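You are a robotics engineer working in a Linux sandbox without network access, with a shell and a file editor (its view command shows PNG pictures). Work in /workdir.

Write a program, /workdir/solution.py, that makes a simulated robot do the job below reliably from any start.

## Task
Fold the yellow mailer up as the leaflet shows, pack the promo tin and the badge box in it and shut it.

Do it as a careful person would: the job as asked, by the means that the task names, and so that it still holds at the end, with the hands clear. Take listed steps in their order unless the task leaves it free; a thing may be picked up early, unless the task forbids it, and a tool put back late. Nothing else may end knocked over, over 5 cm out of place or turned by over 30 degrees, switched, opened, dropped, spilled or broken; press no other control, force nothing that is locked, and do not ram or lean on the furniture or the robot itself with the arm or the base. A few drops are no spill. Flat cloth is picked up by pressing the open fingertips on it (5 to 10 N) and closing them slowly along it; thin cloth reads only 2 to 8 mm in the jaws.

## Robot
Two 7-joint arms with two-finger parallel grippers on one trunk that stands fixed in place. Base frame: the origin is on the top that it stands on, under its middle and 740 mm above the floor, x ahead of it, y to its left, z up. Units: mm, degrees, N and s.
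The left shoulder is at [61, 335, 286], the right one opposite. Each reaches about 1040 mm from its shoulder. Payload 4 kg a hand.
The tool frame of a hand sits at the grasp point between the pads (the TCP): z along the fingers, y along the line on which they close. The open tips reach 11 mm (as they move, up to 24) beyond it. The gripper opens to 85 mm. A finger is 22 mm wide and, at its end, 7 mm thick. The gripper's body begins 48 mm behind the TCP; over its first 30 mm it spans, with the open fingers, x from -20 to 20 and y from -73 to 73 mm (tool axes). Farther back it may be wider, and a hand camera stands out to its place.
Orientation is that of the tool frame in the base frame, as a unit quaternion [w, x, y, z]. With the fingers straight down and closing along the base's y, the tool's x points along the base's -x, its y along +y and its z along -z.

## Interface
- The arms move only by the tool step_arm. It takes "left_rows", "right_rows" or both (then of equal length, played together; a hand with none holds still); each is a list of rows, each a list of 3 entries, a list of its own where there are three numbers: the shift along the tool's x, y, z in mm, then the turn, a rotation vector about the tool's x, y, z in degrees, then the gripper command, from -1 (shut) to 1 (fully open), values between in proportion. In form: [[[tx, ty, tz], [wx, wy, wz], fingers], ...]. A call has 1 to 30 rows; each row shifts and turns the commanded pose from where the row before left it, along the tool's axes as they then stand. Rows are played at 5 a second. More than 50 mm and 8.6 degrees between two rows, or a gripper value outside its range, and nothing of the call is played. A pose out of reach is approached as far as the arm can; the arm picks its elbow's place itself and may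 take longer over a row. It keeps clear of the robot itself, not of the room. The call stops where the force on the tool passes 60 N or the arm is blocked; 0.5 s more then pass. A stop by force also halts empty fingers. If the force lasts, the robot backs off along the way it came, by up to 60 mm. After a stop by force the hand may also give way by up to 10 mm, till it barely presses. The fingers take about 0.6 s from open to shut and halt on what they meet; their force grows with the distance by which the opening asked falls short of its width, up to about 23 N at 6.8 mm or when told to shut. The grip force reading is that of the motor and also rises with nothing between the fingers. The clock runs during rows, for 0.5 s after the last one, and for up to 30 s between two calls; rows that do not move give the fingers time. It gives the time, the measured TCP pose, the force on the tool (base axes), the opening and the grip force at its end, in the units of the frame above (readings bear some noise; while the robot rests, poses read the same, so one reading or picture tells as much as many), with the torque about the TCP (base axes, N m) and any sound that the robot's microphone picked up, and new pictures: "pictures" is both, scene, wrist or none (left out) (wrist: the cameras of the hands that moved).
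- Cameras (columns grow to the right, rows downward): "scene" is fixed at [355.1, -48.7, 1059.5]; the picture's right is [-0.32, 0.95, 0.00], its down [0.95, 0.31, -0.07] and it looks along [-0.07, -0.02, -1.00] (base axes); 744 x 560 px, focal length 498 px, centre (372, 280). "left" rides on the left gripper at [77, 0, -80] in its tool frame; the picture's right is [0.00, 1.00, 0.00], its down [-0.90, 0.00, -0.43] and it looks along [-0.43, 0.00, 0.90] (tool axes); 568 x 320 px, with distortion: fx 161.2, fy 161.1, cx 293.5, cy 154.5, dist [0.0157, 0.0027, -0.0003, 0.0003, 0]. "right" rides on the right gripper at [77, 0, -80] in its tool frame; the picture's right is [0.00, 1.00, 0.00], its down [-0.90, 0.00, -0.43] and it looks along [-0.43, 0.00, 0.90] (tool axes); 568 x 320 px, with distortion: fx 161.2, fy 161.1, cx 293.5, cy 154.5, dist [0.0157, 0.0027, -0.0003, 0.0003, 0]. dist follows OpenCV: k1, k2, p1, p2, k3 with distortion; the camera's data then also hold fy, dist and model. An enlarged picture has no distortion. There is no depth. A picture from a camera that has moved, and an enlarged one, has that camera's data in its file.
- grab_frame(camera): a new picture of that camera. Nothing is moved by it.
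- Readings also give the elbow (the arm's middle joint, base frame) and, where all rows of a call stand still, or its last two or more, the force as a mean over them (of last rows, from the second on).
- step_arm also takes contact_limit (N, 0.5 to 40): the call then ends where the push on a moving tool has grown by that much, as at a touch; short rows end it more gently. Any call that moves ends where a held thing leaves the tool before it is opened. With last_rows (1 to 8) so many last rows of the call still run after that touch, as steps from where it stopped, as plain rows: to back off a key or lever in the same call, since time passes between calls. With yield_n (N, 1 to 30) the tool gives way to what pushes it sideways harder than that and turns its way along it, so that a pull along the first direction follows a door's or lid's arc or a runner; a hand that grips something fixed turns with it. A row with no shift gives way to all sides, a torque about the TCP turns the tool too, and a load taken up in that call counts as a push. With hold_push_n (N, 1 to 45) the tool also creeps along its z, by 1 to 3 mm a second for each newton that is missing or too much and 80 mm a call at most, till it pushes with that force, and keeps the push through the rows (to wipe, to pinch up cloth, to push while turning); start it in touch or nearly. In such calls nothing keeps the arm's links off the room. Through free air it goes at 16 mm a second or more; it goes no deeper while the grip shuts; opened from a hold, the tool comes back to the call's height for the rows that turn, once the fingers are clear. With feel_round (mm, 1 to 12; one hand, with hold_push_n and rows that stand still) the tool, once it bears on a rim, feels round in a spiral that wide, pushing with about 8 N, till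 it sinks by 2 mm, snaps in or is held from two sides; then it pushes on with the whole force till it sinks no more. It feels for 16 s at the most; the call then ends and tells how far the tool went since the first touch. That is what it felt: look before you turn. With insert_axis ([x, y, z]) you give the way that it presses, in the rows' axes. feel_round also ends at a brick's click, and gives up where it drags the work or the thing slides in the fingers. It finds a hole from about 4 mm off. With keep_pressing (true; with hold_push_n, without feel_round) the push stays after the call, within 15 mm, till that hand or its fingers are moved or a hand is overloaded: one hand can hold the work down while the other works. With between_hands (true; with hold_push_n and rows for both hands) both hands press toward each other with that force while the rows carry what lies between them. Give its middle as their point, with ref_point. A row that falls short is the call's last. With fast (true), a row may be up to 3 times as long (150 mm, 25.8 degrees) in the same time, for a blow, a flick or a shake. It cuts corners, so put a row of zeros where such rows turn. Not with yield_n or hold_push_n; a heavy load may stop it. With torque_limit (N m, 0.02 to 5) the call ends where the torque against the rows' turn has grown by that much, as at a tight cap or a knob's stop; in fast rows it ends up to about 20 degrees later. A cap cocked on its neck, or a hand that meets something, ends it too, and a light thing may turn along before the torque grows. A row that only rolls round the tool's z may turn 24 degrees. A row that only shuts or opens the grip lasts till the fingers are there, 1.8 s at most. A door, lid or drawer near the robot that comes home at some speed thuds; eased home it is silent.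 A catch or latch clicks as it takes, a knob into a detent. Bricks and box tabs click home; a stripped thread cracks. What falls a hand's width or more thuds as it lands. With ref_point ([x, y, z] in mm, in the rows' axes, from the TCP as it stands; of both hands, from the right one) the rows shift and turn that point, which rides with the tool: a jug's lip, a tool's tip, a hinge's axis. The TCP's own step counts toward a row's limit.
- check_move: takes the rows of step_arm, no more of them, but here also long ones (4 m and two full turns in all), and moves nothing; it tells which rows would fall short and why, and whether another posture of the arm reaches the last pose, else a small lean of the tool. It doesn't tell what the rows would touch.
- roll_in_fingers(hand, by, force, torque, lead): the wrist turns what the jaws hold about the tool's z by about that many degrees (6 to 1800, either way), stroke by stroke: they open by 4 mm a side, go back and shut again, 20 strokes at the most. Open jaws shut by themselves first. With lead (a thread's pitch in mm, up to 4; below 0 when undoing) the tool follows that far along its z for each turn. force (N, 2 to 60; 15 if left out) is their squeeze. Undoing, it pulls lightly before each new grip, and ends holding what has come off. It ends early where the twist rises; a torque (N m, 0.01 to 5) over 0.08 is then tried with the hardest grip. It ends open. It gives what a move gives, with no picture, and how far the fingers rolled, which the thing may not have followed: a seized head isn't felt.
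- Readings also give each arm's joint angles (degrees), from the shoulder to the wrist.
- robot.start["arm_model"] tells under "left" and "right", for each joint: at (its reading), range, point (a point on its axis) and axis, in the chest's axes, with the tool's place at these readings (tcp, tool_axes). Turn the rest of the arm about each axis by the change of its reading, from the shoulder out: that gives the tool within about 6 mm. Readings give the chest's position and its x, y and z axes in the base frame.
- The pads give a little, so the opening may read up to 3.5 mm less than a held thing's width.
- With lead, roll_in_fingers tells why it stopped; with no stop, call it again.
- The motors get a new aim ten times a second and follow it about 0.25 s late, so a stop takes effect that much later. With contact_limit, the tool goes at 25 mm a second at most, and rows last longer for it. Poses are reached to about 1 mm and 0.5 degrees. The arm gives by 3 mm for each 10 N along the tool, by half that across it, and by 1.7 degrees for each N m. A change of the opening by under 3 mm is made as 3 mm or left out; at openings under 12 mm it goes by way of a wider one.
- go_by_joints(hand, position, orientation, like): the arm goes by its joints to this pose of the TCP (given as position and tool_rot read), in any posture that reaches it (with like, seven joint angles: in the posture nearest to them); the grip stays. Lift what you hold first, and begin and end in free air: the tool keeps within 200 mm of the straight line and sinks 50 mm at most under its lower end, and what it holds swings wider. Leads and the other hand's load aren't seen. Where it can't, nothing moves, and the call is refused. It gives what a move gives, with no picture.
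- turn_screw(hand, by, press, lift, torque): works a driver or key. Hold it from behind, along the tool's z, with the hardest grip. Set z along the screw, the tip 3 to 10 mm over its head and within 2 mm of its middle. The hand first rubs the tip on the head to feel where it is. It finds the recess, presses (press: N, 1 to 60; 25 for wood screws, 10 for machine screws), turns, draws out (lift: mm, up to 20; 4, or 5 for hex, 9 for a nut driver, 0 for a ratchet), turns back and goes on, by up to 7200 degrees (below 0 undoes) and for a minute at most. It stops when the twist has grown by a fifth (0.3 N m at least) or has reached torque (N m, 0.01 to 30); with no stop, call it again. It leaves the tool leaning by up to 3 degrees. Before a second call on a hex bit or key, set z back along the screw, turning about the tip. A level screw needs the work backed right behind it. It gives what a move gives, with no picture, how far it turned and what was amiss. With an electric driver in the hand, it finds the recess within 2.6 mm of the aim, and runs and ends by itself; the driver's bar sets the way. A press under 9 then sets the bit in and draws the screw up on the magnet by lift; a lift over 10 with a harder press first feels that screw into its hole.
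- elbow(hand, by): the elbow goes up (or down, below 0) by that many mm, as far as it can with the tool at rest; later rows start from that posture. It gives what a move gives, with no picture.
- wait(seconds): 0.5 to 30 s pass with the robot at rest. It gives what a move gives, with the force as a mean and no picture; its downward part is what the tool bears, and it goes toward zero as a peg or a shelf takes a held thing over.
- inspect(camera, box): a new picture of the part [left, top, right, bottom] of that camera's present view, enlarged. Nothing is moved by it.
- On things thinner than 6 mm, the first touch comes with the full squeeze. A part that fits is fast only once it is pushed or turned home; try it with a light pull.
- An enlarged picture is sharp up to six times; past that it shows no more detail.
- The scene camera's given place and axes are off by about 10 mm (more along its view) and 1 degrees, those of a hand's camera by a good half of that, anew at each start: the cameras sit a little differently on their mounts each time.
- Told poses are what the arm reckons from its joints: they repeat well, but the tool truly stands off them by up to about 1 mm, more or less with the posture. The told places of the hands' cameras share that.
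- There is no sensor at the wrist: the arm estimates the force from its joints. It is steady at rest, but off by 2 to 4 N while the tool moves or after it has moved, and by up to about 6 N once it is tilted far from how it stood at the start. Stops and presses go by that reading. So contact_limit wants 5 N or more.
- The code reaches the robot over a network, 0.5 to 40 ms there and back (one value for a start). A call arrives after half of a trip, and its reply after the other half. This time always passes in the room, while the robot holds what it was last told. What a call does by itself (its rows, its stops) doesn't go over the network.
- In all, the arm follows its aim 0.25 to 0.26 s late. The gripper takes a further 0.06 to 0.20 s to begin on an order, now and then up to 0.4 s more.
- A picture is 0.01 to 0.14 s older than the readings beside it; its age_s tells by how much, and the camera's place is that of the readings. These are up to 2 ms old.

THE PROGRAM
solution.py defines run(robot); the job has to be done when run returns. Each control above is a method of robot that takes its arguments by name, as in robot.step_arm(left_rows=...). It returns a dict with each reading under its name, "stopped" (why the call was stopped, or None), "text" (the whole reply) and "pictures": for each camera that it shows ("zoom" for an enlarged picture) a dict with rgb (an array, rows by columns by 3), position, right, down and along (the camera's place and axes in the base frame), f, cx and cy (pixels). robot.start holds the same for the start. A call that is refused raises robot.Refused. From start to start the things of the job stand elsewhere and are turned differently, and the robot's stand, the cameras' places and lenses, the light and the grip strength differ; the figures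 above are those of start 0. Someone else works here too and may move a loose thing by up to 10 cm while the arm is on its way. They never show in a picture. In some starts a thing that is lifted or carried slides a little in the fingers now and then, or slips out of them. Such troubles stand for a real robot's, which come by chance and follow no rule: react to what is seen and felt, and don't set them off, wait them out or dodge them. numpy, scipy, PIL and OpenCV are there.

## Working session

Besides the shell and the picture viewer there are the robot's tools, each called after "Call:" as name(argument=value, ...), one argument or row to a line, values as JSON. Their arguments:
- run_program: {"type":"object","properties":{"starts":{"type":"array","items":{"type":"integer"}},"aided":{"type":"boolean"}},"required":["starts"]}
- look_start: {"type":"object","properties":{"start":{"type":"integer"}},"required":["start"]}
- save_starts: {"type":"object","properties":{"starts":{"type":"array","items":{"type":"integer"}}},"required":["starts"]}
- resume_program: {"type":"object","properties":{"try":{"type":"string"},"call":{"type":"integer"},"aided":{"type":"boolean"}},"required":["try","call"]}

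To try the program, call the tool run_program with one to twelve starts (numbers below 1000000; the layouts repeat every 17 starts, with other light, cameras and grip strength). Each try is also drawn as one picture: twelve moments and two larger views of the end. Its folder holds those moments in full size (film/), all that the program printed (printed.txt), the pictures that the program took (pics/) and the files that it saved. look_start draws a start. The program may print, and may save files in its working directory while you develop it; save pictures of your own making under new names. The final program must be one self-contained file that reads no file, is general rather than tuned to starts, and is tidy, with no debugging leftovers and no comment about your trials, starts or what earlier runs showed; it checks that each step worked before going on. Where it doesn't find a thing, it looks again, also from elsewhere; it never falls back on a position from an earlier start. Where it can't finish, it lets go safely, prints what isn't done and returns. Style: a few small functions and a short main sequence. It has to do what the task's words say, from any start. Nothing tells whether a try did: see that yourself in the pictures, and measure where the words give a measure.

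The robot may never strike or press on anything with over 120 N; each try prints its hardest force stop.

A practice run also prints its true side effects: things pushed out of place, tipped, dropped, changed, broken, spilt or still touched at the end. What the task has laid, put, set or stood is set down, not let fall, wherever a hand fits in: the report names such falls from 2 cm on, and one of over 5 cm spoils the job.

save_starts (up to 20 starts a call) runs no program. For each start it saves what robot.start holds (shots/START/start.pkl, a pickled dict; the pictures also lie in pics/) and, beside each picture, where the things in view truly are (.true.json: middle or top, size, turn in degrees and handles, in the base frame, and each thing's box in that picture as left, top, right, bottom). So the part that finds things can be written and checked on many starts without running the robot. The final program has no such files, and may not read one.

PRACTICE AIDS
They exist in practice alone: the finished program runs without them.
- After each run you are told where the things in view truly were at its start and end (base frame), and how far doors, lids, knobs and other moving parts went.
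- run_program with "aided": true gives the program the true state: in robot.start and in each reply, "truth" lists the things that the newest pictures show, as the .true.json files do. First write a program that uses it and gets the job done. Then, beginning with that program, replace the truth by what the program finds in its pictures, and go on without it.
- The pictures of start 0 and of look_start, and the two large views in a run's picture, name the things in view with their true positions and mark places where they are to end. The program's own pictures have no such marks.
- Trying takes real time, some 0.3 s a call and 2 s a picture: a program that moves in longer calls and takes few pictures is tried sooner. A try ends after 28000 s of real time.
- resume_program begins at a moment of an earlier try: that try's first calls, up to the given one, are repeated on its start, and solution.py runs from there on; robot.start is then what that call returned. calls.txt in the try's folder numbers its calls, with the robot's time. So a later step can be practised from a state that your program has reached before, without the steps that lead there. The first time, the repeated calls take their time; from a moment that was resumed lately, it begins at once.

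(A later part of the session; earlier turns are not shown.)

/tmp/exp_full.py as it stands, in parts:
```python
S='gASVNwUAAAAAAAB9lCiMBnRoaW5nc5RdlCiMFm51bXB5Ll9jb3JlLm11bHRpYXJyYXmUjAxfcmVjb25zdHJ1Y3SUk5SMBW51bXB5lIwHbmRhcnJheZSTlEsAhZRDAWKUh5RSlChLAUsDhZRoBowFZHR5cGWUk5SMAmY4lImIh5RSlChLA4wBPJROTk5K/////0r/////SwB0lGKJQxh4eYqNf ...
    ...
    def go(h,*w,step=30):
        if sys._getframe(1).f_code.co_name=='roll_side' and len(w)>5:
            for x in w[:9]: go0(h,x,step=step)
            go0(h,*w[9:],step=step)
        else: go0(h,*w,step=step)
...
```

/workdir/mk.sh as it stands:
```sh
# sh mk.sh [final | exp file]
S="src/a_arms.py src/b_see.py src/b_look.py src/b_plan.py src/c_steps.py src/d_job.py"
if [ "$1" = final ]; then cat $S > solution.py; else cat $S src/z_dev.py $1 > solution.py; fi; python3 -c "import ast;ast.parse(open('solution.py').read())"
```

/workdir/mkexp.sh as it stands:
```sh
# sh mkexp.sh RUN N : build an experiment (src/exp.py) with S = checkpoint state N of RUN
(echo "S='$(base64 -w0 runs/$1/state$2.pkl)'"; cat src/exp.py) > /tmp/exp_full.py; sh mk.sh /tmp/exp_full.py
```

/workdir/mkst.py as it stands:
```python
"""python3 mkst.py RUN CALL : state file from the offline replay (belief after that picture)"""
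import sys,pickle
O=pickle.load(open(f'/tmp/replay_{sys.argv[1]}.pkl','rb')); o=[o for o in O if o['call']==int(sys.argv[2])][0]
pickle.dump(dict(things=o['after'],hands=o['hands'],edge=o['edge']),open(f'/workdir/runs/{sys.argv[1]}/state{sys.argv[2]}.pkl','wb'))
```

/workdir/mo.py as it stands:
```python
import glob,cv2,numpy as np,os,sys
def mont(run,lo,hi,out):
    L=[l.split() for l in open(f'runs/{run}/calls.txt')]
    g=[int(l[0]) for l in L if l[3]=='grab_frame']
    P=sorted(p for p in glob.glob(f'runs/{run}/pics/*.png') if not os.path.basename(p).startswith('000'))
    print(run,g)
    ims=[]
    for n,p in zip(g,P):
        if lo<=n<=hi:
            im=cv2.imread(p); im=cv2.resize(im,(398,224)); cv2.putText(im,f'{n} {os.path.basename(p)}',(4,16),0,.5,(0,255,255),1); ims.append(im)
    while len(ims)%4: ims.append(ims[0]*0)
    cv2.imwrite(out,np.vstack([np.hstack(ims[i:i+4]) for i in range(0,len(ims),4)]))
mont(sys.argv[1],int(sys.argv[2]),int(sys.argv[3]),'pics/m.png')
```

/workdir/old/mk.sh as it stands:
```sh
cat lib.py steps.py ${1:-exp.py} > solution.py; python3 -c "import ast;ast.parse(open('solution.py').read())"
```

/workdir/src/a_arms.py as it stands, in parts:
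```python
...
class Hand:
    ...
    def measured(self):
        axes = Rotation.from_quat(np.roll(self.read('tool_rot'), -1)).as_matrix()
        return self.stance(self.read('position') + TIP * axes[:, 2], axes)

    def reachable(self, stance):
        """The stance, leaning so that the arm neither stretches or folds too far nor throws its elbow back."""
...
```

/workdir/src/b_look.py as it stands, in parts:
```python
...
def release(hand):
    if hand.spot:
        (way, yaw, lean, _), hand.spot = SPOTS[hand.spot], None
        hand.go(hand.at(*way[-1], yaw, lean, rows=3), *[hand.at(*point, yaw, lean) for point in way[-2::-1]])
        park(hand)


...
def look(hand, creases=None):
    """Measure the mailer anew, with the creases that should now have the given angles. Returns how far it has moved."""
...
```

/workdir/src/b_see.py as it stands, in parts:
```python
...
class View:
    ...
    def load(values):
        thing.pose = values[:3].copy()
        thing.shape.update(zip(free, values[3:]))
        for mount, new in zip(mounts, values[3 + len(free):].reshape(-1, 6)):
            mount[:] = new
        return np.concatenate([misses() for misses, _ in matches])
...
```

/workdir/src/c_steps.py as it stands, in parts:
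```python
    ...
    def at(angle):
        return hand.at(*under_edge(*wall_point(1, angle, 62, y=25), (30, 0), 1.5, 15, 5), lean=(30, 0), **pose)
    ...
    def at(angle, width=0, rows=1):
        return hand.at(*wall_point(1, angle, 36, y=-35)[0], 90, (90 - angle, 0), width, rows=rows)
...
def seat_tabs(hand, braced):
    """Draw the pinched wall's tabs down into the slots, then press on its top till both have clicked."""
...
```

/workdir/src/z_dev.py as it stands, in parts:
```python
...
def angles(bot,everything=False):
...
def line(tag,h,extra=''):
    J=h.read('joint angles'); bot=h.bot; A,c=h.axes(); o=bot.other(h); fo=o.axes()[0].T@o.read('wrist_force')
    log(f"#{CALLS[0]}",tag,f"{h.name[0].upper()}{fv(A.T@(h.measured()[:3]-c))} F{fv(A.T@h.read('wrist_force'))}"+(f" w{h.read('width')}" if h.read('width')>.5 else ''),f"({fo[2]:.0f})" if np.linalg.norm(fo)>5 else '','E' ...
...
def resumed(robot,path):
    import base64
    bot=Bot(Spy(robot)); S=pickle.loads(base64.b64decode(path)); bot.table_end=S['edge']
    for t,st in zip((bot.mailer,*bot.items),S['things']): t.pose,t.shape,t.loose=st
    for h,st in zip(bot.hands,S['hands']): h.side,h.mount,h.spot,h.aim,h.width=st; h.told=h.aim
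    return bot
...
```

Call:
run_program(
  starts=[128,129,130,131,132,133],
)

```text
start 128: the program ran to its end; ended at 756 s after 344 calls; force stops 0; side effects: none; picture: runs/088_start128/film.png
truly, at the start (base frame, mm): yellow mailer middle [297.0, -85.0, 2.0], turned 108.0 degrees; promo tin middle [273.0, 237.0, 10.0], turned 92.0 degrees; yellow mailer inside top [293.0, -86.0, 3.0], turned 108.0 degrees; badge box middle [195.0, -328.0, 10.0], turned -4.0 degrees; yellow mailer front wall middle [383.0, -58.0, 2.0], turned to 0.0 degrees (shut 90.0, open 0.0); yellow mailer right front ear middle [347.0, 53.0, 2.0], turned to -0.0 degrees (shut 90.0, open 0.0); yellow mailer right outer wall middle [260.0, 34.0, 2.0], turned to -0.0 degrees (shut 90.0, open 0.0); yellow mailer left front ear middle [417.0, -169.0, 2.0], turned to -0.0 degrees (shut 90.0, open 0.0); yellow mailer right wall top middle [249.0, 67.0, 2.0], turned to 0.0 degrees (shut 90.0, open 0.0); yellow mailer right inner wall middle [239.0, 100.0, 2.0], turned to 0.0 degrees (shut 90.0, open 0.0); yellow mailer left inner wall middle [356.0, -270.0, 2.0], turned to 0.0 degrees (shut 90.0, open 0.0); yellow mailer left outer wall middle [335.0, -204.0, 2.0], turned to -0.0 degrees (shut 90.0, open 0.0); yellow mailer left wall top middle [345.0, -238.0, 2.0], turned to 0.0 degrees (shut 90.0, open 0.0); yellow mailer right back ear middle [177.0, -1.0, 2.0], turned to 0.0 degrees (shut 90.0, open 0.0); yellow mailer back wall middle [211.0, -112.0, 2.0], turned to -0.0 degrees (shut 90.0, open 0.0); yellow mailer left back ear middle [247.0, -223.0, 2.0], turned to 0.0 degrees (shut 90.0, open 0.0)
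truly, at the end (base frame, mm): yellow mailer middle [332.0, -75.0, 2.0], turned -89.0 degrees; promo tin middle [331.0, -30.0, 13.0], turned -90.0 degrees; yellow mailer inside top [336.0, -75.0, 3.0], turned -89.0 degrees; badge box middle [337.0, -118.0, 13.0], turned 91.0 degrees; yellow mailer right wall top middle [334.0, -165.0, 64.0], turned to 92.4 degrees (shut 90.0, open 0.0); yellow mailer left wall top middle [331.0, 15.0, 64.0], turned to 91.5 degrees (shut 90.0, open 0.0); yellow mailer right outer wall middle [334.0, -168.0, 33.0], turned to 89.6 degrees (shut 90.0, open 0.0); yellow mailer left outer wall middle [331.0, 19.0, 33.0], turned to 89.6 degrees (shut 90.0, open 0.0); yellow mailer right lid wing middle [334.0, -156.0, 39.0], turned to 91.1 degrees (shut 90.0, open 0.0); yellow mailer right back ear middle [366.0, -164.0, 31.0], turned to 89.5 degrees (shut 90.0, open 0.0); yellow mailer right inner wall middle [334.0, -161.0, 33.0], turned to 86.9 degrees (shut 90.0, open 0.0); yellow mailer left lid wing middle [332.0, 7.0, 39.0], turned to 91.1 degrees (shut 90.0, open 0.0); yellow mailer left inner wall middle [331.0, 11.0, 33.0], turned to 87.8 degrees (shut 90.0, open 0.0); yellow mailer lid middle [333.0, -75.0, 62.0], turned to 91.2 degrees (shut 90.0, open 0.0); yellow mailer back wall middle [391.0, -74.0, 33.0], turned to 91.0 degrees (shut 90.0, open 0.0); yellow mailer tuck flap middle [276.0, -76.0, 32.0], turned to 88.4 degrees (shut 90.0, open 0.0)
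truly, parts that move: yellow mailer front wall turns from 90 (shut) to 0 (open) degrees: 0 at the start, 0 to 112.2 on the way, 89.3 at the end; yellow mailer right front ear turns from 90 (shut) to 0 (open) degrees: -0 at the start, -0 to 171.5 on the way, 89.5 at the end; yellow mailer right outer wall turns from 90 (shut) to 0 (open) degrees: -0 at the start, -0.1 to 105 on the way, 89.6 at the end; yellow mailer left front ear turns from 90 (shut) to 0 (open) degrees: -0 at the start, -0 to 171.6 on the way, 89.5 at the end; yellow mailer right wall top turns from 90 (shut) to 0 (open) degrees: 0 at the start, 0 to 94.3 on the way, 92.4 at the end; yellow mailer right inner wall turns from 90 (shut) to 0 (open) degrees: 0 at the start, 0 to 109.2 on the way, 86.9 at the end; yellow mailer left inner wall turns from 90 (shut) to 0 (open) degrees: 0 at the start, 0 to 109.6 on the way, 87.8 at the end; yellow mailer left outer wall turns from 90 (shut) to 0 (open) degrees: -0 at the start, -0.1 to 104 on the way, 89.6 at the end
The mailer is folded, packed and shut.

start 129: the program ran to its end; ended at 755 s after 337 calls; force stops 0; side effects: none; picture: runs/088_start129/film.png
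truly, at the start (base frame, mm): yellow mailer middle [258.0, -135.0, 2.0], turned 67.0 degrees; promo tin middle [160.0, 232.0, 10.0], turned -93.0 degrees; yellow mailer inside top [255.0, -133.0, 3.0], turned 67.0 degrees; badge box middle [317.0, -385.0, 10.0], turned 14.0 degrees; yellow mailer right front ear middle [386.0, -63.0, 2.0], turned to -0.0 degrees (shut 90.0, open 0.0); yellow mailer right inner wall middle [335.0, 43.0, 2.0], turned to 0.0 degrees (shut 90.0, open 0.0); yellow mailer right wall top middle [322.0, 12.0, 2.0], turned to 0.0 degrees (shut 90.0, open 0.0); yellow mailer right outer wall middle [308.0, -20.0, 2.0], turned to -0.0 degrees (shut 90.0, open 0.0); yellow mailer front wall middle [341.0, -171.0, 2.0], turned to 0.0 degrees (shut 90.0, open 0.0)
truly, at the end (base frame, mm): yellow mailer middle [333.0, -8.0, 2.0], turned -89.0 degrees; promo tin middle [335.0, 35.0, 13.0], turned 91.0 degrees; yellow mailer inside top [337.0, -8.0, 3.0], turned -89.0 degrees; badge box middle [336.0, -52.0, 13.0], turned 93.0 degrees; yellow mailer left wall top middle [332.0, 82.0, 64.0], turned to 92.2 degrees (shut 90.0, open 0.0); yellow mailer right wall top middle [335.0, -98.0, 64.0], turned to 92.2 degrees (shut 90.0, open 0.0); yellow mailer left outer wall middle [331.0, 85.0, 33.0], turned to 89.6 degrees (shut 90.0, open 0.0); yellow mailer left lid wing middle [332.0, 73.0, 39.0], turned to 90.7 degrees (shut 90.0, open 0.0); yellow mailer right outer wall middle [335.0, -102.0, 33.0], turned to 89.6 degrees (shut 90.0, open 0.0); yellow mailer left inner wall middle [332.0, 78.0, 33.0], turned to 87.1 degrees (shut 90.0, open 0.0); yellow mailer right lid wing middle [336.0, -89.0, 39.0], turned to 92.3 degrees (shut 90.0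, open 0.0); yellow mailer right back ear middle [367.0, -98.0, 31.0], turned to 89.5 degrees (shut 90.0, open 0.0); yellow mailer right inner wall middle [335.0, -95.0, 33.0], turned to 87.2 degrees (shut 90.0, open 0.0); yellow mailer lid middle [334.0, -8.0, 62.0], turned to 91.2 degrees (shut 90.0, open 0.0); green patch lead middle [293.0, 390.0, 3.0]; yellow mailer back wall middle [392.0, -7.0, 33.0], turned to 91.0 degrees (shut 90.0, open 0.0)
truly, parts that move: yellow mailer right front ear turns from 90 (shut) to 0 (open) degrees: -0 at the start, -0 to 171.8 on the way, 89.5 at the end; yellow mailer right inner wall turns from 90 (shut) to 0 (open) degrees: 0 at the start, 0 to 110.4 on the way, 87.2 at the end; yellow mailer right wall top turns from 90 (shut) to 0 (open) degrees: 0 at the start, 0 to 94.1 on the way, 92.2 at the end; yellow mailer right outer wall turns from 90 (shut) to 0 (open) degrees: -0 at the start, -0.1 to 103.1 on the way, 89.6 at the end; yellow mailer front wall turns from 90 (shut) to 0 (open) degrees: 0 at the start, 0 to 115.6 on the way, 89.3 at the end; yellow mailer right back ear turns from 90 (shut) to 0 (open) degrees: 0 at the start, 0 to 161.7 on the way, 89.5 at the end; yellow mailer left front ear turns from 90 (shut) to 0 (open) degrees: -0 at the start, -0 to 172 on the way, 89.5 at the end; yellow mailer left outer wall turns from 90 (shut) to 0 (open) degrees: -0 at the start, -0.1 to 104.3 on the way, 89.6 at the end
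The mailer is folded, packed and shut.

start 130: the program ran to its end; ended at 1001 s after 495 calls; force stops 0; side effects: none; picture: runs/088_start130/film.png
truly, at the start (base frame, mm): yellow mailer middle [212.0, -87.0, 2.0], turned 120.0 degrees; promo tin middle [250.0, 265.0, 10.0], turned 152.0 degrees; yellow mailer inside top [209.0, -89.0, 3.0], turned 120.0 degrees; badge box middle [204.0, -335.0, 10.0], turned -37.0 degrees; yellow mailer front wall middle [291.0, -42.0, 2.0], turned to 0.0 degrees (shut 90.0, open 0.0); yellow mailer right front ear middle [232.0, 58.0, 2.0], turned to -0.0 degrees (shut 90.0, open 0.0); yellow mailer left front ear middle [348.0, -143.0, 2.0], turned to -0.0 degrees (shut 90.0, open 0.0); yellow mailer left inner wall middle [309.0, -255.0, 2.0], turned to 0.0 degrees (shut 90.0, open 0.0); yellow mailer right outer wall middle [150.0, 21.0, 2.0], turned to -0.0 degrees (shut 90.0, open 0.0); yellow mailer left wall top middle [292.0, -226.0, 2.0], turned to 0.0 degrees (shut 90.0, open 0.0); yellow mailer right wall top middle [133.0, 52.0, 2.0], turned to 0.0 degrees (shut 90.0, open 0.0); yellow mailer left outer wall middle [275.0, -195.0, 2.0], turned to -0.0 degrees (shut 90.0, open 0.0); yellow mailer right inner wall middle [116.0, 81.0, 2.0], turned to 0.0 degrees (shut 90.0, open 0.0); yellow mailer back wall middle [134.0, -132.0, 2.0], turned to -0.0 degrees (shut 90.0, open 0.0); yellow mailer right back ear middle [77.0, -31.0, 2.0], turned to 0.0 degrees (shut 90.0, open 0.0); yellow mailer left back ear middle [193.0, -232.0, 2.0], turned to 0.0 degrees (shut 90.0, open 0.0)
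truly, at the end (base frame, mm): yellow mailer middle [222.0, -52.0, 2.0], turned -85.0 degrees; promo tin middle [250.0, 265.0, 10.0], turned 152.0 degrees; yellow mailer inside top [226.0, -52.0, 3.0], turned -85.0 degrees; badge box middle [204.0, -335.0, 10.0], turned -37.0 degrees; yellow mailer left lid wing middle [273.0, 58.0, 123.0], turned to -1.4 degrees (shut 90.0, open 0.0); yellow mailer right lid wing middle [271.0, -144.0, 123.0], turned to 52.9 degrees (shut 90.0, open 0.0); yellow mailer left inner wall middle [208.0, 111.0, 72.0], turned to 19.9 degrees (shut 90.0, open 0.0); yellow mailer left wall top middle [209.0, 94.0, 42.0], turned to 5.0 degrees (shut 90.0, open 0.0); yellow mailer right wall top middle [230.0, -142.0, 64.0], turned to 93.4 degrees (shut 90.0, open 0.0); yellow mailer tuck flap middle [283.0, -47.0, 207.0], turned to -0.4 degrees (shut 90.0, open 0.0); yellow mailer left outer wall middle [211.0, 66.0, 21.0], turned to 37.1 degrees (shut 90.0, open 0.0); yellow mailer right outer wall middle [230.0, -145.0, 33.0], turned to 89.6 degrees (shut 90.0, open 0.0); yellow mailer left back ear middle [246.0, 42.0, 32.0], turned to 85.8 degrees (shut 90.0, open 0.0); yellow mailer right back ear middle [262.0, -139.0, 32.0], turned to 89.5 degrees (shut 90.0, open 0.0); yellow mailer right inner wall middle [229.0, -138.0, 33.0], turned to 85.9 degrees (shut 90.0, open 0.0); yellow mailer left front ear middle [182.0, 36.0, 31.0], turned to 87.4 degrees (shut 90.0, open 0.0)
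truly, parts that move: yellow mailer front wall turns from 90 (shut) to 0 (open) degrees: 0 at the start, 0 to 116.9 on the way, 90.6 at the end; yellow mailer right front ear turns from 90 (shut) to 0 (open) degrees: -0 at the start, -0 to 172 on the way, 89.5 at the end; yellow mailer left front ear turns from 90 (shut) to 0 (open) degrees: -0 at the start, -0 to 171.9 on the way, 87.4 at the end; yellow mailer left inner wall turns from 90 (shut) to 0 (open) degrees: 0 at the start, 0 to 47.8 on the way, 19.9 at the end; yellow mailer right outer wall turns from 90 (shut) to 0 (open) degrees: -0 at the start, -0.1 to 104.7 on the way, 89.6 at the end; yellow mailer left wall top turns from 90 (shut) to 0 (open) degrees: 0 at the start, 0 to 13.6 on the way, 5 at the end; yellow mailer right wall top turns from 90 (shut) to 0 (open) degrees: 0 at the start, 0 to 94.7 on the way, 93.4 at the end; yellow mailer left outer wall turns from 90 (shut) to 0 (open) degrees: -0 at the start, -0.1 to 103.4 on the way, 37.1 at the end
Stopped: the tabs did not click into their slots. Not done: roll the side walls in; pack the promo tin; pack the badge box; fold the tuck flap and the wings; shut the lid.

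start 131: the program ran to its end; ended at 760 s after 341 calls; force stops 0; side effects: none; picture: runs/088_start131/film.png
truly, at the start (base frame, mm): yellow mailer middle [269.0, -74.0, 2.0], turned 109.0 degrees; promo tin middle [254.0, 222.0, 10.0], turned 139.0 degrees; yellow mailer inside top [266.0, -75.0, 3.0], turned 109.0 degrees; badge box middle [270.0, -393.0, 10.0], turned -25.0 degrees; yellow mailer front wall middle [355.0, -45.0, 2.0], turned to 0.0 degrees (shut 90.0, open 0.0); yellow mailer right front ear middle [317.0, 64.0, 2.0], turned to -0.0 degrees (shut 90.0, open 0.0); yellow mailer left inner wall middle [331.0, -258.0, 2.0], turned to 0.0 degrees (shut 90.0, open 0.0); yellow mailer right outer wall middle [230.0, 44.0, 2.0], turned to -0.0 degrees (shut 90.0, open 0.0); yellow mailer left front ear middle [391.0, -156.0, 2.0], turned to -0.0 degrees (shut 90.0, open 0.0); yellow mailer left wall top middle [320.0, -226.0, 2.0], turned to 0.0 degrees (shut 90.0, open 0.0); yellow mailer right wall top middle [219.0, 77.0, 2.0], turned to 0.0 degrees (shut 90.0, open 0.0); yellow mailer right inner wall middle [208.0, 110.0, 2.0], turned to 0.0 degrees (shut 90.0, open 0.0); yellow mailer left outer wall middle [309.0, -193.0, 2.0], turned to -0.0 degrees (shut 90.0, open 0.0); yellow mailer back wall middle [183.0, -103.0, 2.0], turned to -0.0 degrees (shut 90.0, open 0.0); yellow mailer right back ear middle [148.0, 8.0, 2.0], turned to 0.0 degrees (shut 90.0, open 0.0); yellow mailer left back ear middle [222.0, -213.0, 2.0], turned to 0.0 degrees (shut 90.0, open 0.0)
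truly, at the end (base frame, mm): yellow mailer middle [332.0, -57.0, 2.0], turned -87.0 degrees; promo tin middle [329.0, -12.0, 13.0], turned -86.0 degrees; yellow mailer inside top [336.0, -57.0, 3.0], turned -87.0 degrees; badge box middle [337.0, -103.0, 13.0], turned 93.0 degrees; yellow mailer left wall top middle [327.0, 33.0, 64.0], turned to 93.9 degrees (shut 90.0, open 0.0); yellow mailer right wall top middle [338.0, -147.0, 64.0], turned to 92.3 degrees (shut 90.0, open 0.0); yellow mailer left outer wall middle [326.0, 37.0, 33.0], turned to 89.6 degrees (shut 90.0, open 0.0); yellow mailer right outer wall middle [338.0, -150.0, 33.0], turned to 89.6 degrees (shut 90.0, open 0.0); yellow mailer left lid wing middle [328.0, 24.0, 39.0], turned to 93.7 degrees (shut 90.0, open 0.0); yellow mailer right lid wing middle [338.0, -138.0, 39.0], turned to 91.5 degrees (shut 90.0, open 0.0); yellow mailer right back ear middle [370.0, -145.0, 31.0], turned to 89.5 degrees (shut 90.0, open 0.0); yellow mailer left inner wall middle [327.0, 29.0, 33.0], turned to 85.4 degrees (shut 90.0, open 0.0); yellow mailer right inner wall middle [337.0, -143.0, 33.0], turned to 87.1 degrees (shut 90.0, open 0.0); yellow mailer lid middle [333.0, -57.0, 62.0], turned to 91.1 degrees (shut 90.0, open 0.0); yellow mailer back wall middle [390.0, -53.0, 33.0], turned to 91.0 degrees (shut 90.0, open 0.0); yellow mailer tuck flap middle [276.0, -60.0, 32.0], turned to 88.4 degrees (shut 90.0, open 0.0)
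truly, parts that move: yellow mailer front wall turns from 90 (shut) to 0 (open) degrees: 0 at the start, 0 to 116.2 on the way, 89.3 at the end; yellow mailer right front ear turns from 90 (shut) to 0 (open) degrees: -0 at the start, -0 to 172 on the way, 89.5 at the end; yellow mailer left inner wall turns from 90 (shut) to 0 (open) degrees: 0 at the start, 0 to 108.1 on the way, 85.4 at the end; yellow mailer right outer wall turns from 90 (shut) to 0 (open) degrees: -0 at the start, -0.1 to 102.8 on the way, 89.6 at the end; yellow mailer left front ear turns from 90 (shut) to 0 (open) degrees: -0 at the start, -0 to 172 on the way, 89.5 at the end; yellow mailer left wall top turns from 90 (shut) to 0 (open) degrees: 0 at the start, 0 to 94.2 on the way, 93.9 at the end; yellow mailer right wall top turns from 90 (shut) to 0 (open) degrees: 0 at the start, 0 to 94.2 on the way, 92.3 at the end; yellow mailer right inner wall turns from 90 (shut) to 0 (open) degrees: 0 at the start, 0 to 108.1 on the way, 87.1 at the end
The mailer is folded, packed and shut.

start 132: the program ran to its end; ended at 736 s after 332 calls; force stops 0; side effects: none; picture: runs/088_start132/film.png
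truly, at the start (base frame, mm): yellow mailer middle [236.0, -40.0, 2.0], turned 53.0 degrees; promo tin middle [274.0, 258.0, 10.0], turned -28.0 degrees; yellow mailer inside top [233.0, -37.0, 3.0], turned 53.0 degrees; badge box middle [259.0, -360.0, 10.0], turned 158.0 degrees; yellow mailer right inner wall middle [353.0, 115.0, 2.0], turned to 0.0 degrees (shut 90.0, open 0.0); yellow mailer right wall top middle [333.0, 87.0, 2.0], turned to 0.0 degrees (shut 90.0, open 0.0); yellow mailer right front ear middle [377.0, -1.0, 2.0], turned to -0.0 degrees (shut 90.0, open 0.0); yellow mailer right outer wall middle [312.0, 60.0, 2.0], turned to -0.0 degrees (shut 90.0, open 0.0); yellow mailer right back ear middle [235.0, 107.0, 2.0], turned to 0.0 degrees (shut 90.0, open 0.0); yellow mailer front wall middle [307.0, -94.0, 2.0], turned to 0.0 degrees (shut 90.0, open 0.0); yellow mailer back wall middle [164.0, 15.0, 2.0], turned to -0.0 degrees (shut 90.0, open 0.0); green patch lead middle [293.0, 390.0, 3.0]; yellow mailer left front ear middle [236.0, -186.0, 2.0], turned to -0.0 degrees (shut 90.0, open 0.0); yellow mailer lid middle [93.0, 69.0, 2.0], turned to -0.0 degrees (shut 90.0, open 0.0); green patch plug middle [184.0, 369.0, 7.0], turned 90.0 degrees; yellow mailer left outer wall middle [160.0, -139.0, 2.0], turned to -0.0 degrees (shut 90.0, open 0.0)
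truly, at the end (base frame, mm): yellow mailer middle [330.0, -36.0, 2.0], turned -89.0 degrees; promo tin middle [333.0, 9.0, 13.0], turned 90.0 degrees; yellow mailer inside top [334.0, -36.0, 3.0], turned -89.0 degrees; badge box middle [334.0, -77.0, 13.0], turned -89.0 degrees; yellow mailer left wall top middle [329.0, 54.0, 65.0], turned to 90.2 degrees (shut 90.0, open 0.0); yellow mailer right wall top middle [331.0, -126.0, 64.0], turned to 92.6 degrees (shut 90.0, open 0.0); yellow mailer left outer wall middle [329.0, 58.0, 33.0], turned to 89.6 degrees (shut 90.0, open 0.0); yellow mailer left lid wing middle [330.0, 46.0, 39.0], turned to 91.5 degrees (shut 90.0, open 0.0); yellow mailer right outer wall middle [331.0, -129.0, 33.0], turned to 89.6 degrees (shut 90.0, open 0.0); yellow mailer left inner wall middle [329.0, 51.0, 34.0], turned to 89.2 degrees (shut 90.0, open 0.0); yellow mailer right lid wing middle [332.0, -117.0, 39.0], turned to 91.0 degrees (shut 90.0, open 0.0); yellow mailer right back ear middle [363.0, -126.0, 31.0], turned to 89.5 degrees (shut 90.0, open 0.0); yellow mailer right inner wall middle [331.0, -122.0, 33.0], turned to 86.8 degrees (shut 90.0, open 0.0); yellow mailer lid middle [331.0, -36.0, 62.0], turned to 91.2 degrees (shut 90.0, open 0.0); yellow mailer back wall middle [389.0, -35.0, 33.0], turned to 91.0 degrees (shut 90.0, open 0.0); yellow mailer tuck flap middle [274.0, -36.0, 32.0], turned to 88.4 degrees (shut 90.0, open 0.0)
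truly, parts that move: yellow mailer right inner wall turns from 90 (shut) to 0 (open) degrees: 0 at the start, 0 to 110.3 on the way, 86.8 at the end; yellow mailer right wall top turns from 90 (shut) to 0 (open) degrees: 0 at the start, 0 to 94.3 on the way, 92.6 at the end; yellow mailer right front ear turns from 90 (shut) to 0 (open) degrees: -0 at the start, -0 to 171.8 on the way, 89.5 at the end; yellow mailer right outer wall turns from 90 (shut) to 0 (open) degrees: -0 at the start, -0.1 to 103.1 on the way, 89.6 at the end; yellow mailer right back ear turns from 90 (shut) to 0 (open) degrees: 0 at the start, 0 to 163.3 on the way, 89.5 at the end; yellow mailer front wall turns from 90 (shut) to 0 (open) degrees: 0 at the start, 0 to 117.8 on the way, 89.3 at the end; yellow mailer back wall turns from 90 (shut) to 0 (open) degrees: -0 at the start, -0.2 to 107.1 on the way, 91 at the end; yellow mailer left front ear turns from 90 (shut) to 0 (open) degrees: -0 at the start, -0 to 172 on the way, 89.5 at the end
The mailer is folded, packed and shut.

start 133: the program ran to its end; ended at 759 s after 343 calls; force stops 0; side effects: none; picture: runs/088_start133/film.png
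truly, at the start (base frame, mm): yellow mailer middle [249.0, -79.0, 2.0], turned 101.0 degrees; promo tin middle [283.0, 221.0, 10.0], turned 76.0 degrees; yellow mailer inside top [245.0, -80.0, 3.0], turned 101.0 degrees; badge box middle [229.0, -380.0, 10.0], turned -125.0 degrees; yellow mailer left inner wall middle [285.0, -270.0, 2.0], turned to 0.0 degrees (shut 90.0, open 0.0); yellow mailer right front ear middle [315.0, 51.0, 2.0], turned to -0.0 degrees (shut 90.0, open 0.0); yellow mailer left wall top middle [279.0, -236.0, 2.0], turned to 0.0 degrees (shut 90.0, open 0.0); yellow mailer left front ear middle [358.0, -177.0, 2.0], turned to -0.0 degrees (shut 90.0, open 0.0); yellow mailer front wall middle [338.0, -63.0, 2.0], turned to 0.0 degrees (shut 90.0, open 0.0); yellow mailer left outer wall middle [272.0, -202.0, 2.0], turned to -0.0 degrees (shut 90.0, open 0.0); yellow mailer right outer wall middle [226.0, 43.0, 2.0], turned to -0.0 degrees (shut 90.0, open 0.0); yellow mailer right wall top middle [219.0, 78.0, 2.0], turned to 0.0 degrees (shut 90.0, open 0.0); yellow mailer left back ear middle [183.0, -210.0, 2.0], turned to 0.0 degrees (shut 90.0, open 0.0); yellow mailer right inner wall middle [213.0, 111.0, 2.0], turned to 0.0 degrees (shut 90.0, open 0.0)
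truly, at the end (base frame, mm): yellow mailer middle [328.0, -95.0, 2.0], turned -88.0 degrees; promo tin middle [328.0, -53.0, 13.0], turned -87.0 degrees; yellow mailer inside top [332.0, -95.0, 3.0], turned -88.0 degrees; badge box middle [330.0, -141.0, 13.0], turned 93.0 degrees; yellow mailer left wall top middle [325.0, -5.0, 64.0], turned to 91.9 degrees (shut 90.0, open 0.0); yellow mailer right wall top middle [331.0, -186.0, 64.0], turned to 91.1 degrees (shut 90.0, open 0.0); yellow mailer left outer wall middle [325.0, -2.0, 33.0], turned to 89.6 degrees (shut 90.0, open 0.0); yellow mailer right outer wall middle [331.0, -189.0, 33.0], turned to 89.6 degrees (shut 90.0, open 0.0); yellow mailer left lid wing middle [326.0, -14.0, 39.0], turned to 92.2 degrees (shut 90.0, open 0.0); yellow mailer left inner wall middle [325.0, -9.0, 33.0], turned to 87.5 degrees (shut 90.0, open 0.0); yellow mailer right lid wing middle [332.0, -176.0, 39.0], turned to 92.8 degrees (shut 90.0, open 0.0); yellow mailer right back ear middle [363.0, -184.0, 31.0], turned to 89.5 degrees (shut 90.0, open 0.0); yellow mailer right inner wall middle [331.0, -182.0, 33.0], turned to 88.2 degrees (shut 90.0, open 0.0); yellow mailer lid middle [329.0, -95.0, 62.0], turned to 91.2 degrees (shut 90.0, open 0.0); yellow mailer back wall middle [387.0, -94.0, 33.0], turned to 91.0 degrees (shut 90.0, open 0.0); yellow mailer tuck flap middle [272.0, -97.0, 32.0], turned to 88.4 degrees (shut 90.0, open 0.0)
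truly, parts that move: yellow mailer left inner wall turns from 90 (shut) to 0 (open) degrees: 0 at the start, 0 to 109.8 on the way, 87.5 at the end; yellow mailer right front ear turns from 90 (shut) to 0 (open) degrees: -0 at the start, -0 to 172 on the way, 89.5 at the end; yellow mailer left wall top turns from 90 (shut) to 0 (open) degrees: 0 at the start, 0 to 94 on the way, 91.9 at the end; yellow mailer left front ear turns from 90 (shut) to 0 (open) degrees: -0 at the start, -0 to 172 on the way, 89.5 at the end; yellow mailer front wall turns from 90 (shut) to 0 (open) degrees: 0 at the start, 0 to 118.3 on the way, 89.3 at the end; yellow mailer left outer wall turns from 90 (shut) to 0 (open) degrees: -0 at the start, -0.1 to 104.7 on the way, 89.6 at the end; yellow mailer right outer wall turns from 90 (shut) to 0 (open) degrees: -0 at the start, -0.1 to 104.2 on the way, 89.6 at the end; yellow mailer right wall top turns from 90 (shut) to 0 (open) degrees: 0 at the start, -0.2 to 93.8 on the way, 91.1 at the end
The mailer is folded, packed and shut.
```

```bash
cd /workdir; sed -n '135,330p' runs/088_start130/calls.txt | awk '{printf "%s:%.1f%s ",$1,$2-p,($4=="grab_frame"?"G":($4=="step_arm"?"":$4)); p=$2}'; echo; echo OK-run; sed -n '135,210p' runs/088_start128/calls.txt | awk '{printf "%s:%.1f%s ",$1,$2-p,($4=="grab_frame"?"G":($4=="step_arm"?"":$4)); p=$2}'; echo; ls runs/088_start130/pics | grep png | tr '\n' ' '; timeout 100 python3 replay.py 088_start130 330 2>&1 | cut -c1-160 | tail -22; python3 mo.py 088_start130 140 330
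```

```text
135:309.9 136:1.7 137:6.6 138:1.5 139:1.7 140:1.2 141:2.5 142:0.0G 143:6.9 144:4.8 145:3.7 146:1.5 147:6.5 148:4.2 149:0.9 150:1.0 151:0.9 152:0.9 153:1.0 154:3.9 155:1.3 156:1.0 157:0.9 158:0.9 159:3.2 160:6.6 161:3.9 162:0.9 163:1.0 164:0.9 165:1.0 166:0.9 167:0.9 168:1.0 169:0.9 170:0.9 171:1.0 172:0.0G 173:3.5 174:4.4 175:1.7 176:2.8 177:1.3 178:6.5 179:4.4 180:0.8 181:1.9 182:1.1 183:1.0 184:0.9 185:0.9 186:1.0 187:0.9 188:0.9 189:1.0 190:0.9 191:0.9 192:1.0 193:1.1 194:2.9 195:2.0 196:1.1 197:0.9 198:1.0 199:2.1 200:1.1 201:1.0 202:0.9 203:2.1 204:1.2 205:0.9 206:0.9 207:1.9 208:6.5 209:4.0 210:0.9 211:1.6 212:2.1 213:0.9 214:0.0G 215:4.7 216:1.1 217:1.0 218:0.9 219:0.9 220:0.1G 221:6.6 222:4.9 223:3.9 224:1.7 225:6.5 226:4.9 227:1.0 228:0.9 229:0.9 230:1.0 231:0.9 232:0.9 233:1.0 234:4.3 235:1.3 236:1.0 237:0.9 238:3.0 239:6.5 240:4.0 241:0.9 242:0.9 243:1.0 244:0.9 245:0.9 246:1.0 247:0.9 248:0.9 249:1.0 250:0.0G 251:3.4 252:6.5 253:4.0 254:1.9 255:1.1 256:1.0 257:0.9 258:0.9 259:1.0 260:0.9 261:0.9 262:1.0 263:0.9 264:1.0 265:0.9 266:1.1 267:3.0 268:1.9 269:1.1 270:1.0 271:0.9 272:2.1 273:1.2 274:0.9 275:2.1 276:1.2 277:0.9 278:0.9 279:1.8 280:6.5 281:3.9 282:1.0 283:1.5 284:2.3 285:0.9 286:0.1G 287:4.8 288:1.1 289:1.0 290:0.9 291:0.9 292:0.1G 293:6.7 294:4.8 295:3.7 296:1.7 297:6.5 298:4.1 299:1.0 300:0.9 301:1.0 302:0.9 303:0.9 304:4.4 305:1.3 306:0.9 307:1.0 308:0.9 309:0.9 310:1.0 311:3.6 312:6.6 313:3.9 314:1.0 315:0.9 316:0.9 317:1.0 318:0.9 319:0.9 320:1.0 321:0.9 322:0.9 323:1.0 324:0.9 325:0.0G 326:3.8 327:6.5 328:3.9 329:2.2 330:1.1 
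OK-run
135:305.9 136:6.5 137:1.5 138:1.8 139:1.1 140:2.3 141:0.0G 142:6.8 143:4.8 144:3.7 145:1.5 146:6.5 147:4.1 148:0.9 149:0.9 150:0.9 151:0.9 152:0.9 153:0.9 154:0.9 155:3.9 156:1.3 157:0.9 158:0.9 159:0.9 160:0.9 161:3.7 162:6.5 163:3.9 164:0.9 165:0.9 166:0.9 167:0.9 168:0.9 169:0.9 170:0.9 171:0.9 172:0.9 173:0.9 174:0.0G 175:3.3 176:4.3 177:1.7 178:2.7 179:1.3 180:6.6 181:3.7 182:1.7 183:1.1 184:0.9 185:0.9 186:1.1 187:2.9 188:1.9 189:1.3 190:0.9 191:0.9 192:1.8 193:6.5 194:3.9 195:1.5 196:2.1 197:0.0G 198:3.2 199:1.1 200:0.9 201:0.9 202:0.0G 203:3.5 204:4.3 205:1.7 206:2.7 207:1.3 208:6.5 209:3.7 210:1.7 
000_left.png 000_right.png 000_scene.png 006_left.png 009_left.png 011_left.png 015_right.png 018_right.png 020_right.png 031_right.png 055_right.png 060_right.png 074_right.png 075_left.png 076_right.png 081_right.png 090_right.png 096_right.png 102_right.png 110_left.png 116_left.png 122_left.png 144_left.png 152_right.png 171_right.png 204_right.png 249_right.png 256_right.png 288_right.png 326_right.png 332_right.png 367_right.png 400_right.png 405_right.png 438_right.png 472_right.png 478_right.png 508_right.png 543_right.png #70 mailer q0.98 [286.1 -59.5 181.6] bw47 fw57 
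#75 mailer q0.99 [286.8 -59.1 182. ] rbe85 bw39 fw57 
#80 mailer q1.00 [287.8 -58.4 182.7] rbe85 rfe86 bw39 fw45 
#87 mailer q0.98 [288.2 -56.1 182.9] rbe80 rfe85 bw40 fw44 
#92 mailer q0.99 [288.1 -56.1 182.9] lbe86 rbe79 rfe84 bw40 fw44 
#97 mailer q0.99 [288.2 -56.6 183. ] lbe86 rbe80 lfe86 rfe83 bw40 fw48 
#117 mailer q0.86 [287.6 -56.4 183.2] lbe87 rbe80 lfe87 rfe83 liw16 low51 bw40 fw49 
#124 mailer q0.99 [288.  -57.7 182.9] lbe82 rbe80 lfe87 rfe84 liw16 low51 bw40 fw49 
#142 mailer q0.91 [287.6 -58.6 182.8] lbe80 rbe80 lfe87 rfe86 liw16 riw21 low51 row53 bw40 fw50 
#172 mailer q0.84 [283.5 -60.4 184.2] lbe81 rbe80 lfe87 rfe87 liw16 riw24 low51 row51 bw84 fw91 l4 
LET GO Trouble('the tabs did not click into their slots')
#214 mailer q0.97 [267.6 -59.8 181.2] lbe81 rbe85 lfe87 rfe87 liw15 riw54 low53 row86 rwt31 bw85 fw90 l1 
#214 mailer q0.96 [267.6 -59.7 181.2] lbe81 rbe85 lfe87 rfe87 liw15 riw54 low53 row86 rwt31 bw85 fw90 l1 
#220 mailer q0.92 [268.8 -59.6 180.5] lbe81 rbe84 lfe87 rfe86 liw15 riw50 low53 row87 rwt26 bw84 fw89 l4 
#250 mailer q0.94 [265.4 -60.1 181.7] lbe81 rbe86 lfe87 rfe87 liw15 riw48 low55 row86 rwt24 bw87 fw91 l2 
LET GO Trouble('the tabs did not click into their slots')
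#286 mailer q0.85 [260.8 -57.3 181.2] lbe82 rbe85 lfe87 rfe87 liw14 riw64 low55 row71 rwt42 bw86 fw92 l4 
#286 mailer q0.87 [259.3 -57.7 181.4] lbe82 rbe85 lfe88 rfe89 liw14 riw68 low62 row71 rwt45 bw85 fw96 l5 
#292 mailer q0.75 [259.2 -57.9 181.1] lbe82 rbe84 lfe88 rfe89 liw14 riw68 low62 row71 rwt45 bw83 fw96 l8 
#325 mailer q0.87 [258.8 -58.3 181.2] lbe82 rbe84 lfe89 rfe89 liw14 riw69 low64 row72 rwt44 bw84 fw96 l5 
LET GO Trouble('the tabs did not click into their slots')
edge 364
088_start130 [4, 6, 8, 11, 13, 15, 23, 42, 46, 56, 57, 58, 63, 70, 75, 80, 87, 92, 97, 117, 124, 142, 172, 214, 220, 250, 286, 292, 325, 356, 361, 392, 425, 431, 460, 493]
```

View /workdir/pics/m.png

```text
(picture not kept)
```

```bash
cd /workdir && sed -n '75,146p' src/b_look.py; grep -n "def fit" -A62 src/b_see.py | head -110
```

```text
def find_anywhere(thing, views):
    """Search the whole table for a thing; returns how well it matches."""
    if thing.name == 'mailer':
        grids = [(range(100, 441, 20), range(-260, 261, 20), range(a, a + 60, 6)) for a in range(-180, 180, 60)]
    else:
        grids = [(range(-20, 461, 10), range(y, y + 310, 10), range(0, 180, 20)) for y in (-450, -150, 150)]
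    return best_fit(thing, views, [search(thing, views, *grid) for grid in grids])


def follow(thing, views, headings, least=0.5):
    """Find a thing again at its last place, or else near it; False if it isn't there."""
    last, shape = thing.pose.copy(), dict(thing.shape)
    if fit(thing, views) > 0.7:
        return True
    thing.pose, thing.shape = last, dict(shape)
    near = search(thing, views, *(last[:2, None] + np.arange(-120, 121, 8)), last[2] + np.array(headings))
    if best_fit(thing, views, [last, near]) > least:
        return True
    thing.pose, thing.shape = last, shape
    return False


def follow_folds(mailer, views, expected, creases, least):
    """Find the mailer again, with the creases at any angle; False if it isn't there."""
    for _ in range(2):
        last, mailer.shape = mailer.pose, dict(expected)
        for crease in [*creases] * 2:
            sweep(mailer, views, crease)
        if not follow(mailer, views, range(-36, 37, 6), least):
            return False
        if not creases or np.linalg.norm(mailer.pose - last) < 6:
            break
    return True


def look_round(hand, thing):
    """With both hands free, search for a thing from high above."""
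    let_go(hand.bot)
    hand.go(hand.up_to(310))
    heading, share = thing.pose[2], find_anywhere(thing, overview(hand, 310))
    thing.pose[2] = heading + off_heading(thing.pose[2], heading)
    park(hand)
    if share < 0.4:
        raise Trouble(f'the {thing.name} is nowhere to be seen')


def look(hand, creases=None):
    """Measure the mailer anew, with the creases that should now have the given angles. Returns how far it has moved."""
    mailer, creases = hand.bot.mailer, creases or {}
    last, expected = mailer.pose.copy(), {**mailer.shape, **creases, 'floor': 0}
    mailer.loose |= set(creases)
    for lost in (False, True):
        if lost:
            mailer.shape = dict(expected)
            look_round(hand, mailer)
        views = [hand.view()]
        for tipped, least in ((0, 0.55), (43, 0.55), (0, 0.4)):  # the lid's weight can tip it back till it is held down
            if follow_folds(mailer, views, {**expected, 'floor': tipped}, creases, least):
                return np.linalg.norm(mailer.pose[:2] - last[:2])
    raise Trouble('the mailer does not look as it should')


def look_at(hand, item):
    """Measure an item on the table anew. Returns how far it has moved."""
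    last = item.pose.copy()
    item.shape, item.loose = dict(height=0.0, pitch=0.0), set()
    if not follow(item, [hand.view()], range(-90, 90, 10)):
        look_round(hand, item)
        return np.inf
    return np.linalg.norm(item.pose[:2] - last[:2]) + 0.5 * abs(off_heading(item.pose[2], last[2], 180))
201:def fit(thing, views, mounts=(), earlier=()):
202-    """Adjust the thing's pose, its loose parts and the mounts till its outline lies on the pictures' edges.
203-
204-    `earlier` holds pairs of a view and the thing as it stood then. Returns the share of the outline that fits.
205-    """
206-    free = sorted(thing.loose, key=str)
207-
208-    def load(values):
209-        thing.pose = values[:3].copy()
210-        thing.shape.update(zip(free, values[3:]))
211-        for mount, new in zip(mounts, values[3 + len(free):].reshape(-1, 6)):
212-            mount[:] = new
213-        return np.concatenate([misses() for misses, _ in matches])
214-    values = np.concatenate([thing.pose, [thing.shape[name] for name in free], *mounts])
215-    prior, spread = values.copy(), np.array([30, 30, 10] + [6] * len(free) + [4, 4, 6, 0.4, 0.4, 0.4] * len(mounts))
216-    for reach in (12, 8, 5, 3, 3):
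217-        matches = [view.edges(thing, reach) for view in views] + [view.edges(then, reach) for view, then in earlier]
218-        misses = load(values)
219-        slopes = np.array([load(values + 0.1 * nudge) - misses for nudge in np.eye(len(values))]).T / 0.1
220-        change = np.zeros(len(values))
221-        for _ in range(8):
222-            weighted = slopes.T / (1 + ((misses + slopes @ change) / (reach / 4)) ** 2)
223-            change = np.linalg.solve(weighted @ slopes + np.diag(spread ** -2.0),
224-                                     (prior - values) / spread ** 2 - weighted @ misses)
225-        values += change
226-        misses = load(values)
227-    tolerance = max(1.5, 350 / np.linalg.norm(views[0].eye - frame(thing.pose)[1]))
228-    return (abs(misses) < tolerance).sum() / max(sum(tried for _, tried in matches), 25)
229-
230-
231-def best_fit(thing, views, guesses):
232-    """Fit the thing from each guess of its pose and keep the result that matches best."""
233-    shape, results = dict(thing.shape), []
234-    for thing.pose in guesses:
235-        thing.shape = dict(shape)
236-        results.append((fit(thing, views), thing.pose, thing.shape))
237-    share, thing.pose, thing.shape = max(results, key=lambda result: result[0])
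238-    return share
239-
240-
241-def table_edge(views):
242-    """How far ahead the table ends."""
243-    places = np.arange(280, 600)
244-    points = np.array([[(x, y, 0) for y in range(-380, 381, 10)] for x in places])
245-    colours = np.hstack([view.sample(view.rgb, view.project(points)) for view in views])
246-    seen = np.hstack([view.sample(view.clear, view.project(points)) for view in views]) > 0.99
247-    change = np.linalg.norm(colours[6:] - colours[:-6], axis=2) * seen[6:] * seen[:-6]
248-    return places[3 + np.median(change, axis=1).argmax()]
```

```bash
cd /workdir && python3 mkst.py 088_start130 172 && python3 - <<'EOF'
import pickle
p='/workdir/runs/088_start130/state172.pkl'; S=pickle.load(open(p,'rb')); print(S['things'][0][0],[ (h[0],h[2],h[4]) for h in S['hands']])
# keep the pose from before the braced look, as the program does
O=pickle.load(open('/tmp/replay_088_start130.pkl','rb')); o=[o for o in O if o['call']==172][0]
t=S['things'][0]; S['things'][0]=(o['before'][0][0],t[1],t[2]); pickle.dump(S,open(p,'wb')); print(S['things'][0][0])
EOF
cat > src/exp.py <<'EOF'
def run(robot):
    bot=resumed(robot,S); L,R=bot.hands
    log(robot.start['text'][-300:] if 'heard' in robot.start['text'] else 'nothing heard')
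    R.aim=R.told=R.reachable(R.at(8,85,16,0,(3,0),10,1)[0]); R.width=10; L.aim=L.told=L.measured()
    line('start',R,angles(bot,True)); line('holder',L)
    R.go(R.at(8, 89.7, 16, 0, (3, 0), rows=6))
    try: seat_tabs(R,True)
    except Trouble as e: log(e)
    log('clicks',bot.clicks); release(L); release(R); line('end',R,angles(bot,True))
    s=R.side
    look(R,{('outer wall',s):50,('wall top',s):40,('inner wall',s):62,'front wall':50,'back wall':40})
EOF
sh mkexp.sh 088_start130 172
```

```text
[283.53619265 -60.38179936 184.22083246] [(-1, 'ears', 18), (1, None, 0)]
[287.55350838 -58.64564305 182.75750041]
```

Call:
resume_program(
  try="088_start130",
  call=180,
  aided=true,
)

```text
start 130: the program ran to its end; ended at 461 s after 31 calls; force stops 0; side effects: none; picture: runs/089_start130/film.png
truly, at the start (base frame, mm): yellow mailer middle [212.0, -87.0, 2.0], turned 120.0 degrees; promo tin middle [250.0, 265.0, 10.0], turned 152.0 degrees; yellow mailer inside top [209.0, -89.0, 3.0], turned 120.0 degrees; badge box middle [204.0, -335.0, 10.0], turned -37.0 degrees; yellow mailer front wall middle [291.0, -42.0, 2.0], turned to 0.0 degrees (shut 90.0, open 0.0); yellow mailer right front ear middle [232.0, 58.0, 2.0], turned to -0.0 degrees (shut 90.0, open 0.0); yellow mailer left front ear middle [348.0, -143.0, 2.0], turned to -0.0 degrees (shut 90.0, open 0.0); yellow mailer left inner wall middle [309.0, -255.0, 2.0], turned to 0.0 degrees (shut 90.0, open 0.0); yellow mailer right outer wall middle [150.0, 21.0, 2.0], turned to -0.0 degrees (shut 90.0, open 0.0); yellow mailer left wall top middle [292.0, -226.0, 2.0], turned to 0.0 degrees (shut 90.0, open 0.0); yellow mailer right wall top middle [133.0,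 52.0, 2.0], turned to 0.0 degrees (shut 90.0, open 0.0); yellow mailer left outer wall middle [275.0, -195.0, 2.0], turned to -0.0 degrees (shut 90.0, open 0.0); yellow mailer right inner wall middle [116.0, 81.0, 2.0], turned to 0.0 degrees (shut 90.0, open 0.0); yellow mailer back wall middle [134.0, -132.0, 2.0], turned to -0.0 degrees (shut 90.0, open 0.0); yellow mailer right back ear middle [77.0, -31.0, 2.0], turned to 0.0 degrees (shut 90.0, open 0.0); yellow mailer left back ear middle [193.0, -232.0, 2.0], turned to 0.0 degrees (shut 90.0, open 0.0)
truly, at the end (base frame, mm): yellow mailer middle [268.0, -60.0, 2.0], turned -89.0 degrees; promo tin middle [250.0, 265.0, 10.0], turned 152.0 degrees; yellow mailer inside top [272.0, -60.0, 3.0], turned -89.0 degrees; badge box middle [204.0, -335.0, 10.0], turned -37.0 degrees; yellow mailer right lid wing middle [335.0, -164.0, 122.0], turned to -0.4 degrees (shut 90.0, open 0.0); yellow mailer left lid wing middle [334.0, 46.0, 122.0], turned to -1.4 degrees (shut 90.0, open 0.0); yellow mailer left inner wall middle [266.0, 93.0, 80.0], turned to 20.5 degrees (shut 90.0, open 0.0); yellow mailer left wall top middle [266.0, 81.0, 48.0], turned to 5.5 degrees (shut 90.0, open 0.0); yellow mailer right wall top middle [268.0, -150.0, 64.0], turned to 94.1 degrees (shut 90.0, open 0.0); yellow mailer tuck flap middle [341.0, -59.0, 207.0], turned to -0.2 degrees (shut 90.0, open 0.0); yellow mailer left outer wall middle [266.0, 56.0, 24.0], turned to 44.5 degrees (shut 90.0, open 0.0); yellow mailer left back ear middle [301.0, 34.0, 33.0], turned to 83.5 degrees (shut 90.0, open 0.0); yellow mailer right outer wall middle [268.0, -153.0, 33.0], turned to 89.6 degrees (shut 90.0, open 0.0); yellow mailer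 right inner wall middle [268.0, -146.0, 33.0], turned to 85.2 degrees (shut 90.0, open 0.0); yellow mailer lid middle [334.0, -59.0, 122.0], turned to -1.4 degrees (shut 90.0, open 0.0); yellow mailer left front ear middle [234.0, 31.0, 31.0], turned to 87.5 degrees (shut 90.0, open 0.0)
truly, parts that move: yellow mailer front wall turns from 90 (shut) to 0 (open) degrees: 0 at the start, 0 to 116.9 on the way, 90.6 at the end; yellow mailer right front ear turns from 90 (shut) to 0 (open) degrees: -0 at the start, -0 to 172 on the way, 89.5 at the end; yellow mailer left front ear turns from 90 (shut) to 0 (open) degrees: -0 at the start, -0 to 171.9 on the way, 87.5 at the end; yellow mailer left inner wall turns from 90 (shut) to 0 (open) degrees: 0 at the start, 0 to 47.8 on the way, 20.5 at the end; yellow mailer right outer wall turns from 90 (shut) to 0 (open) degrees: -0 at the start, -0.1 to 104.7 on the way, 89.6 at the end; yellow mailer left wall top turns from 90 (shut) to 0 (open) degrees: 0 at the start, 0 to 13.6 on the way, 5.5 at the end; yellow mailer right wall top turns from 90 (shut) to 0 (open) degrees: 0 at the start, 0 to 94.1 on the way, 94.1 at the end; yellow mailer left outer wall turns from 90 (shut) to 0 (open) degrees: -0 at the start, -0.1 to 103.4 on the way, 44.5 at the end
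```

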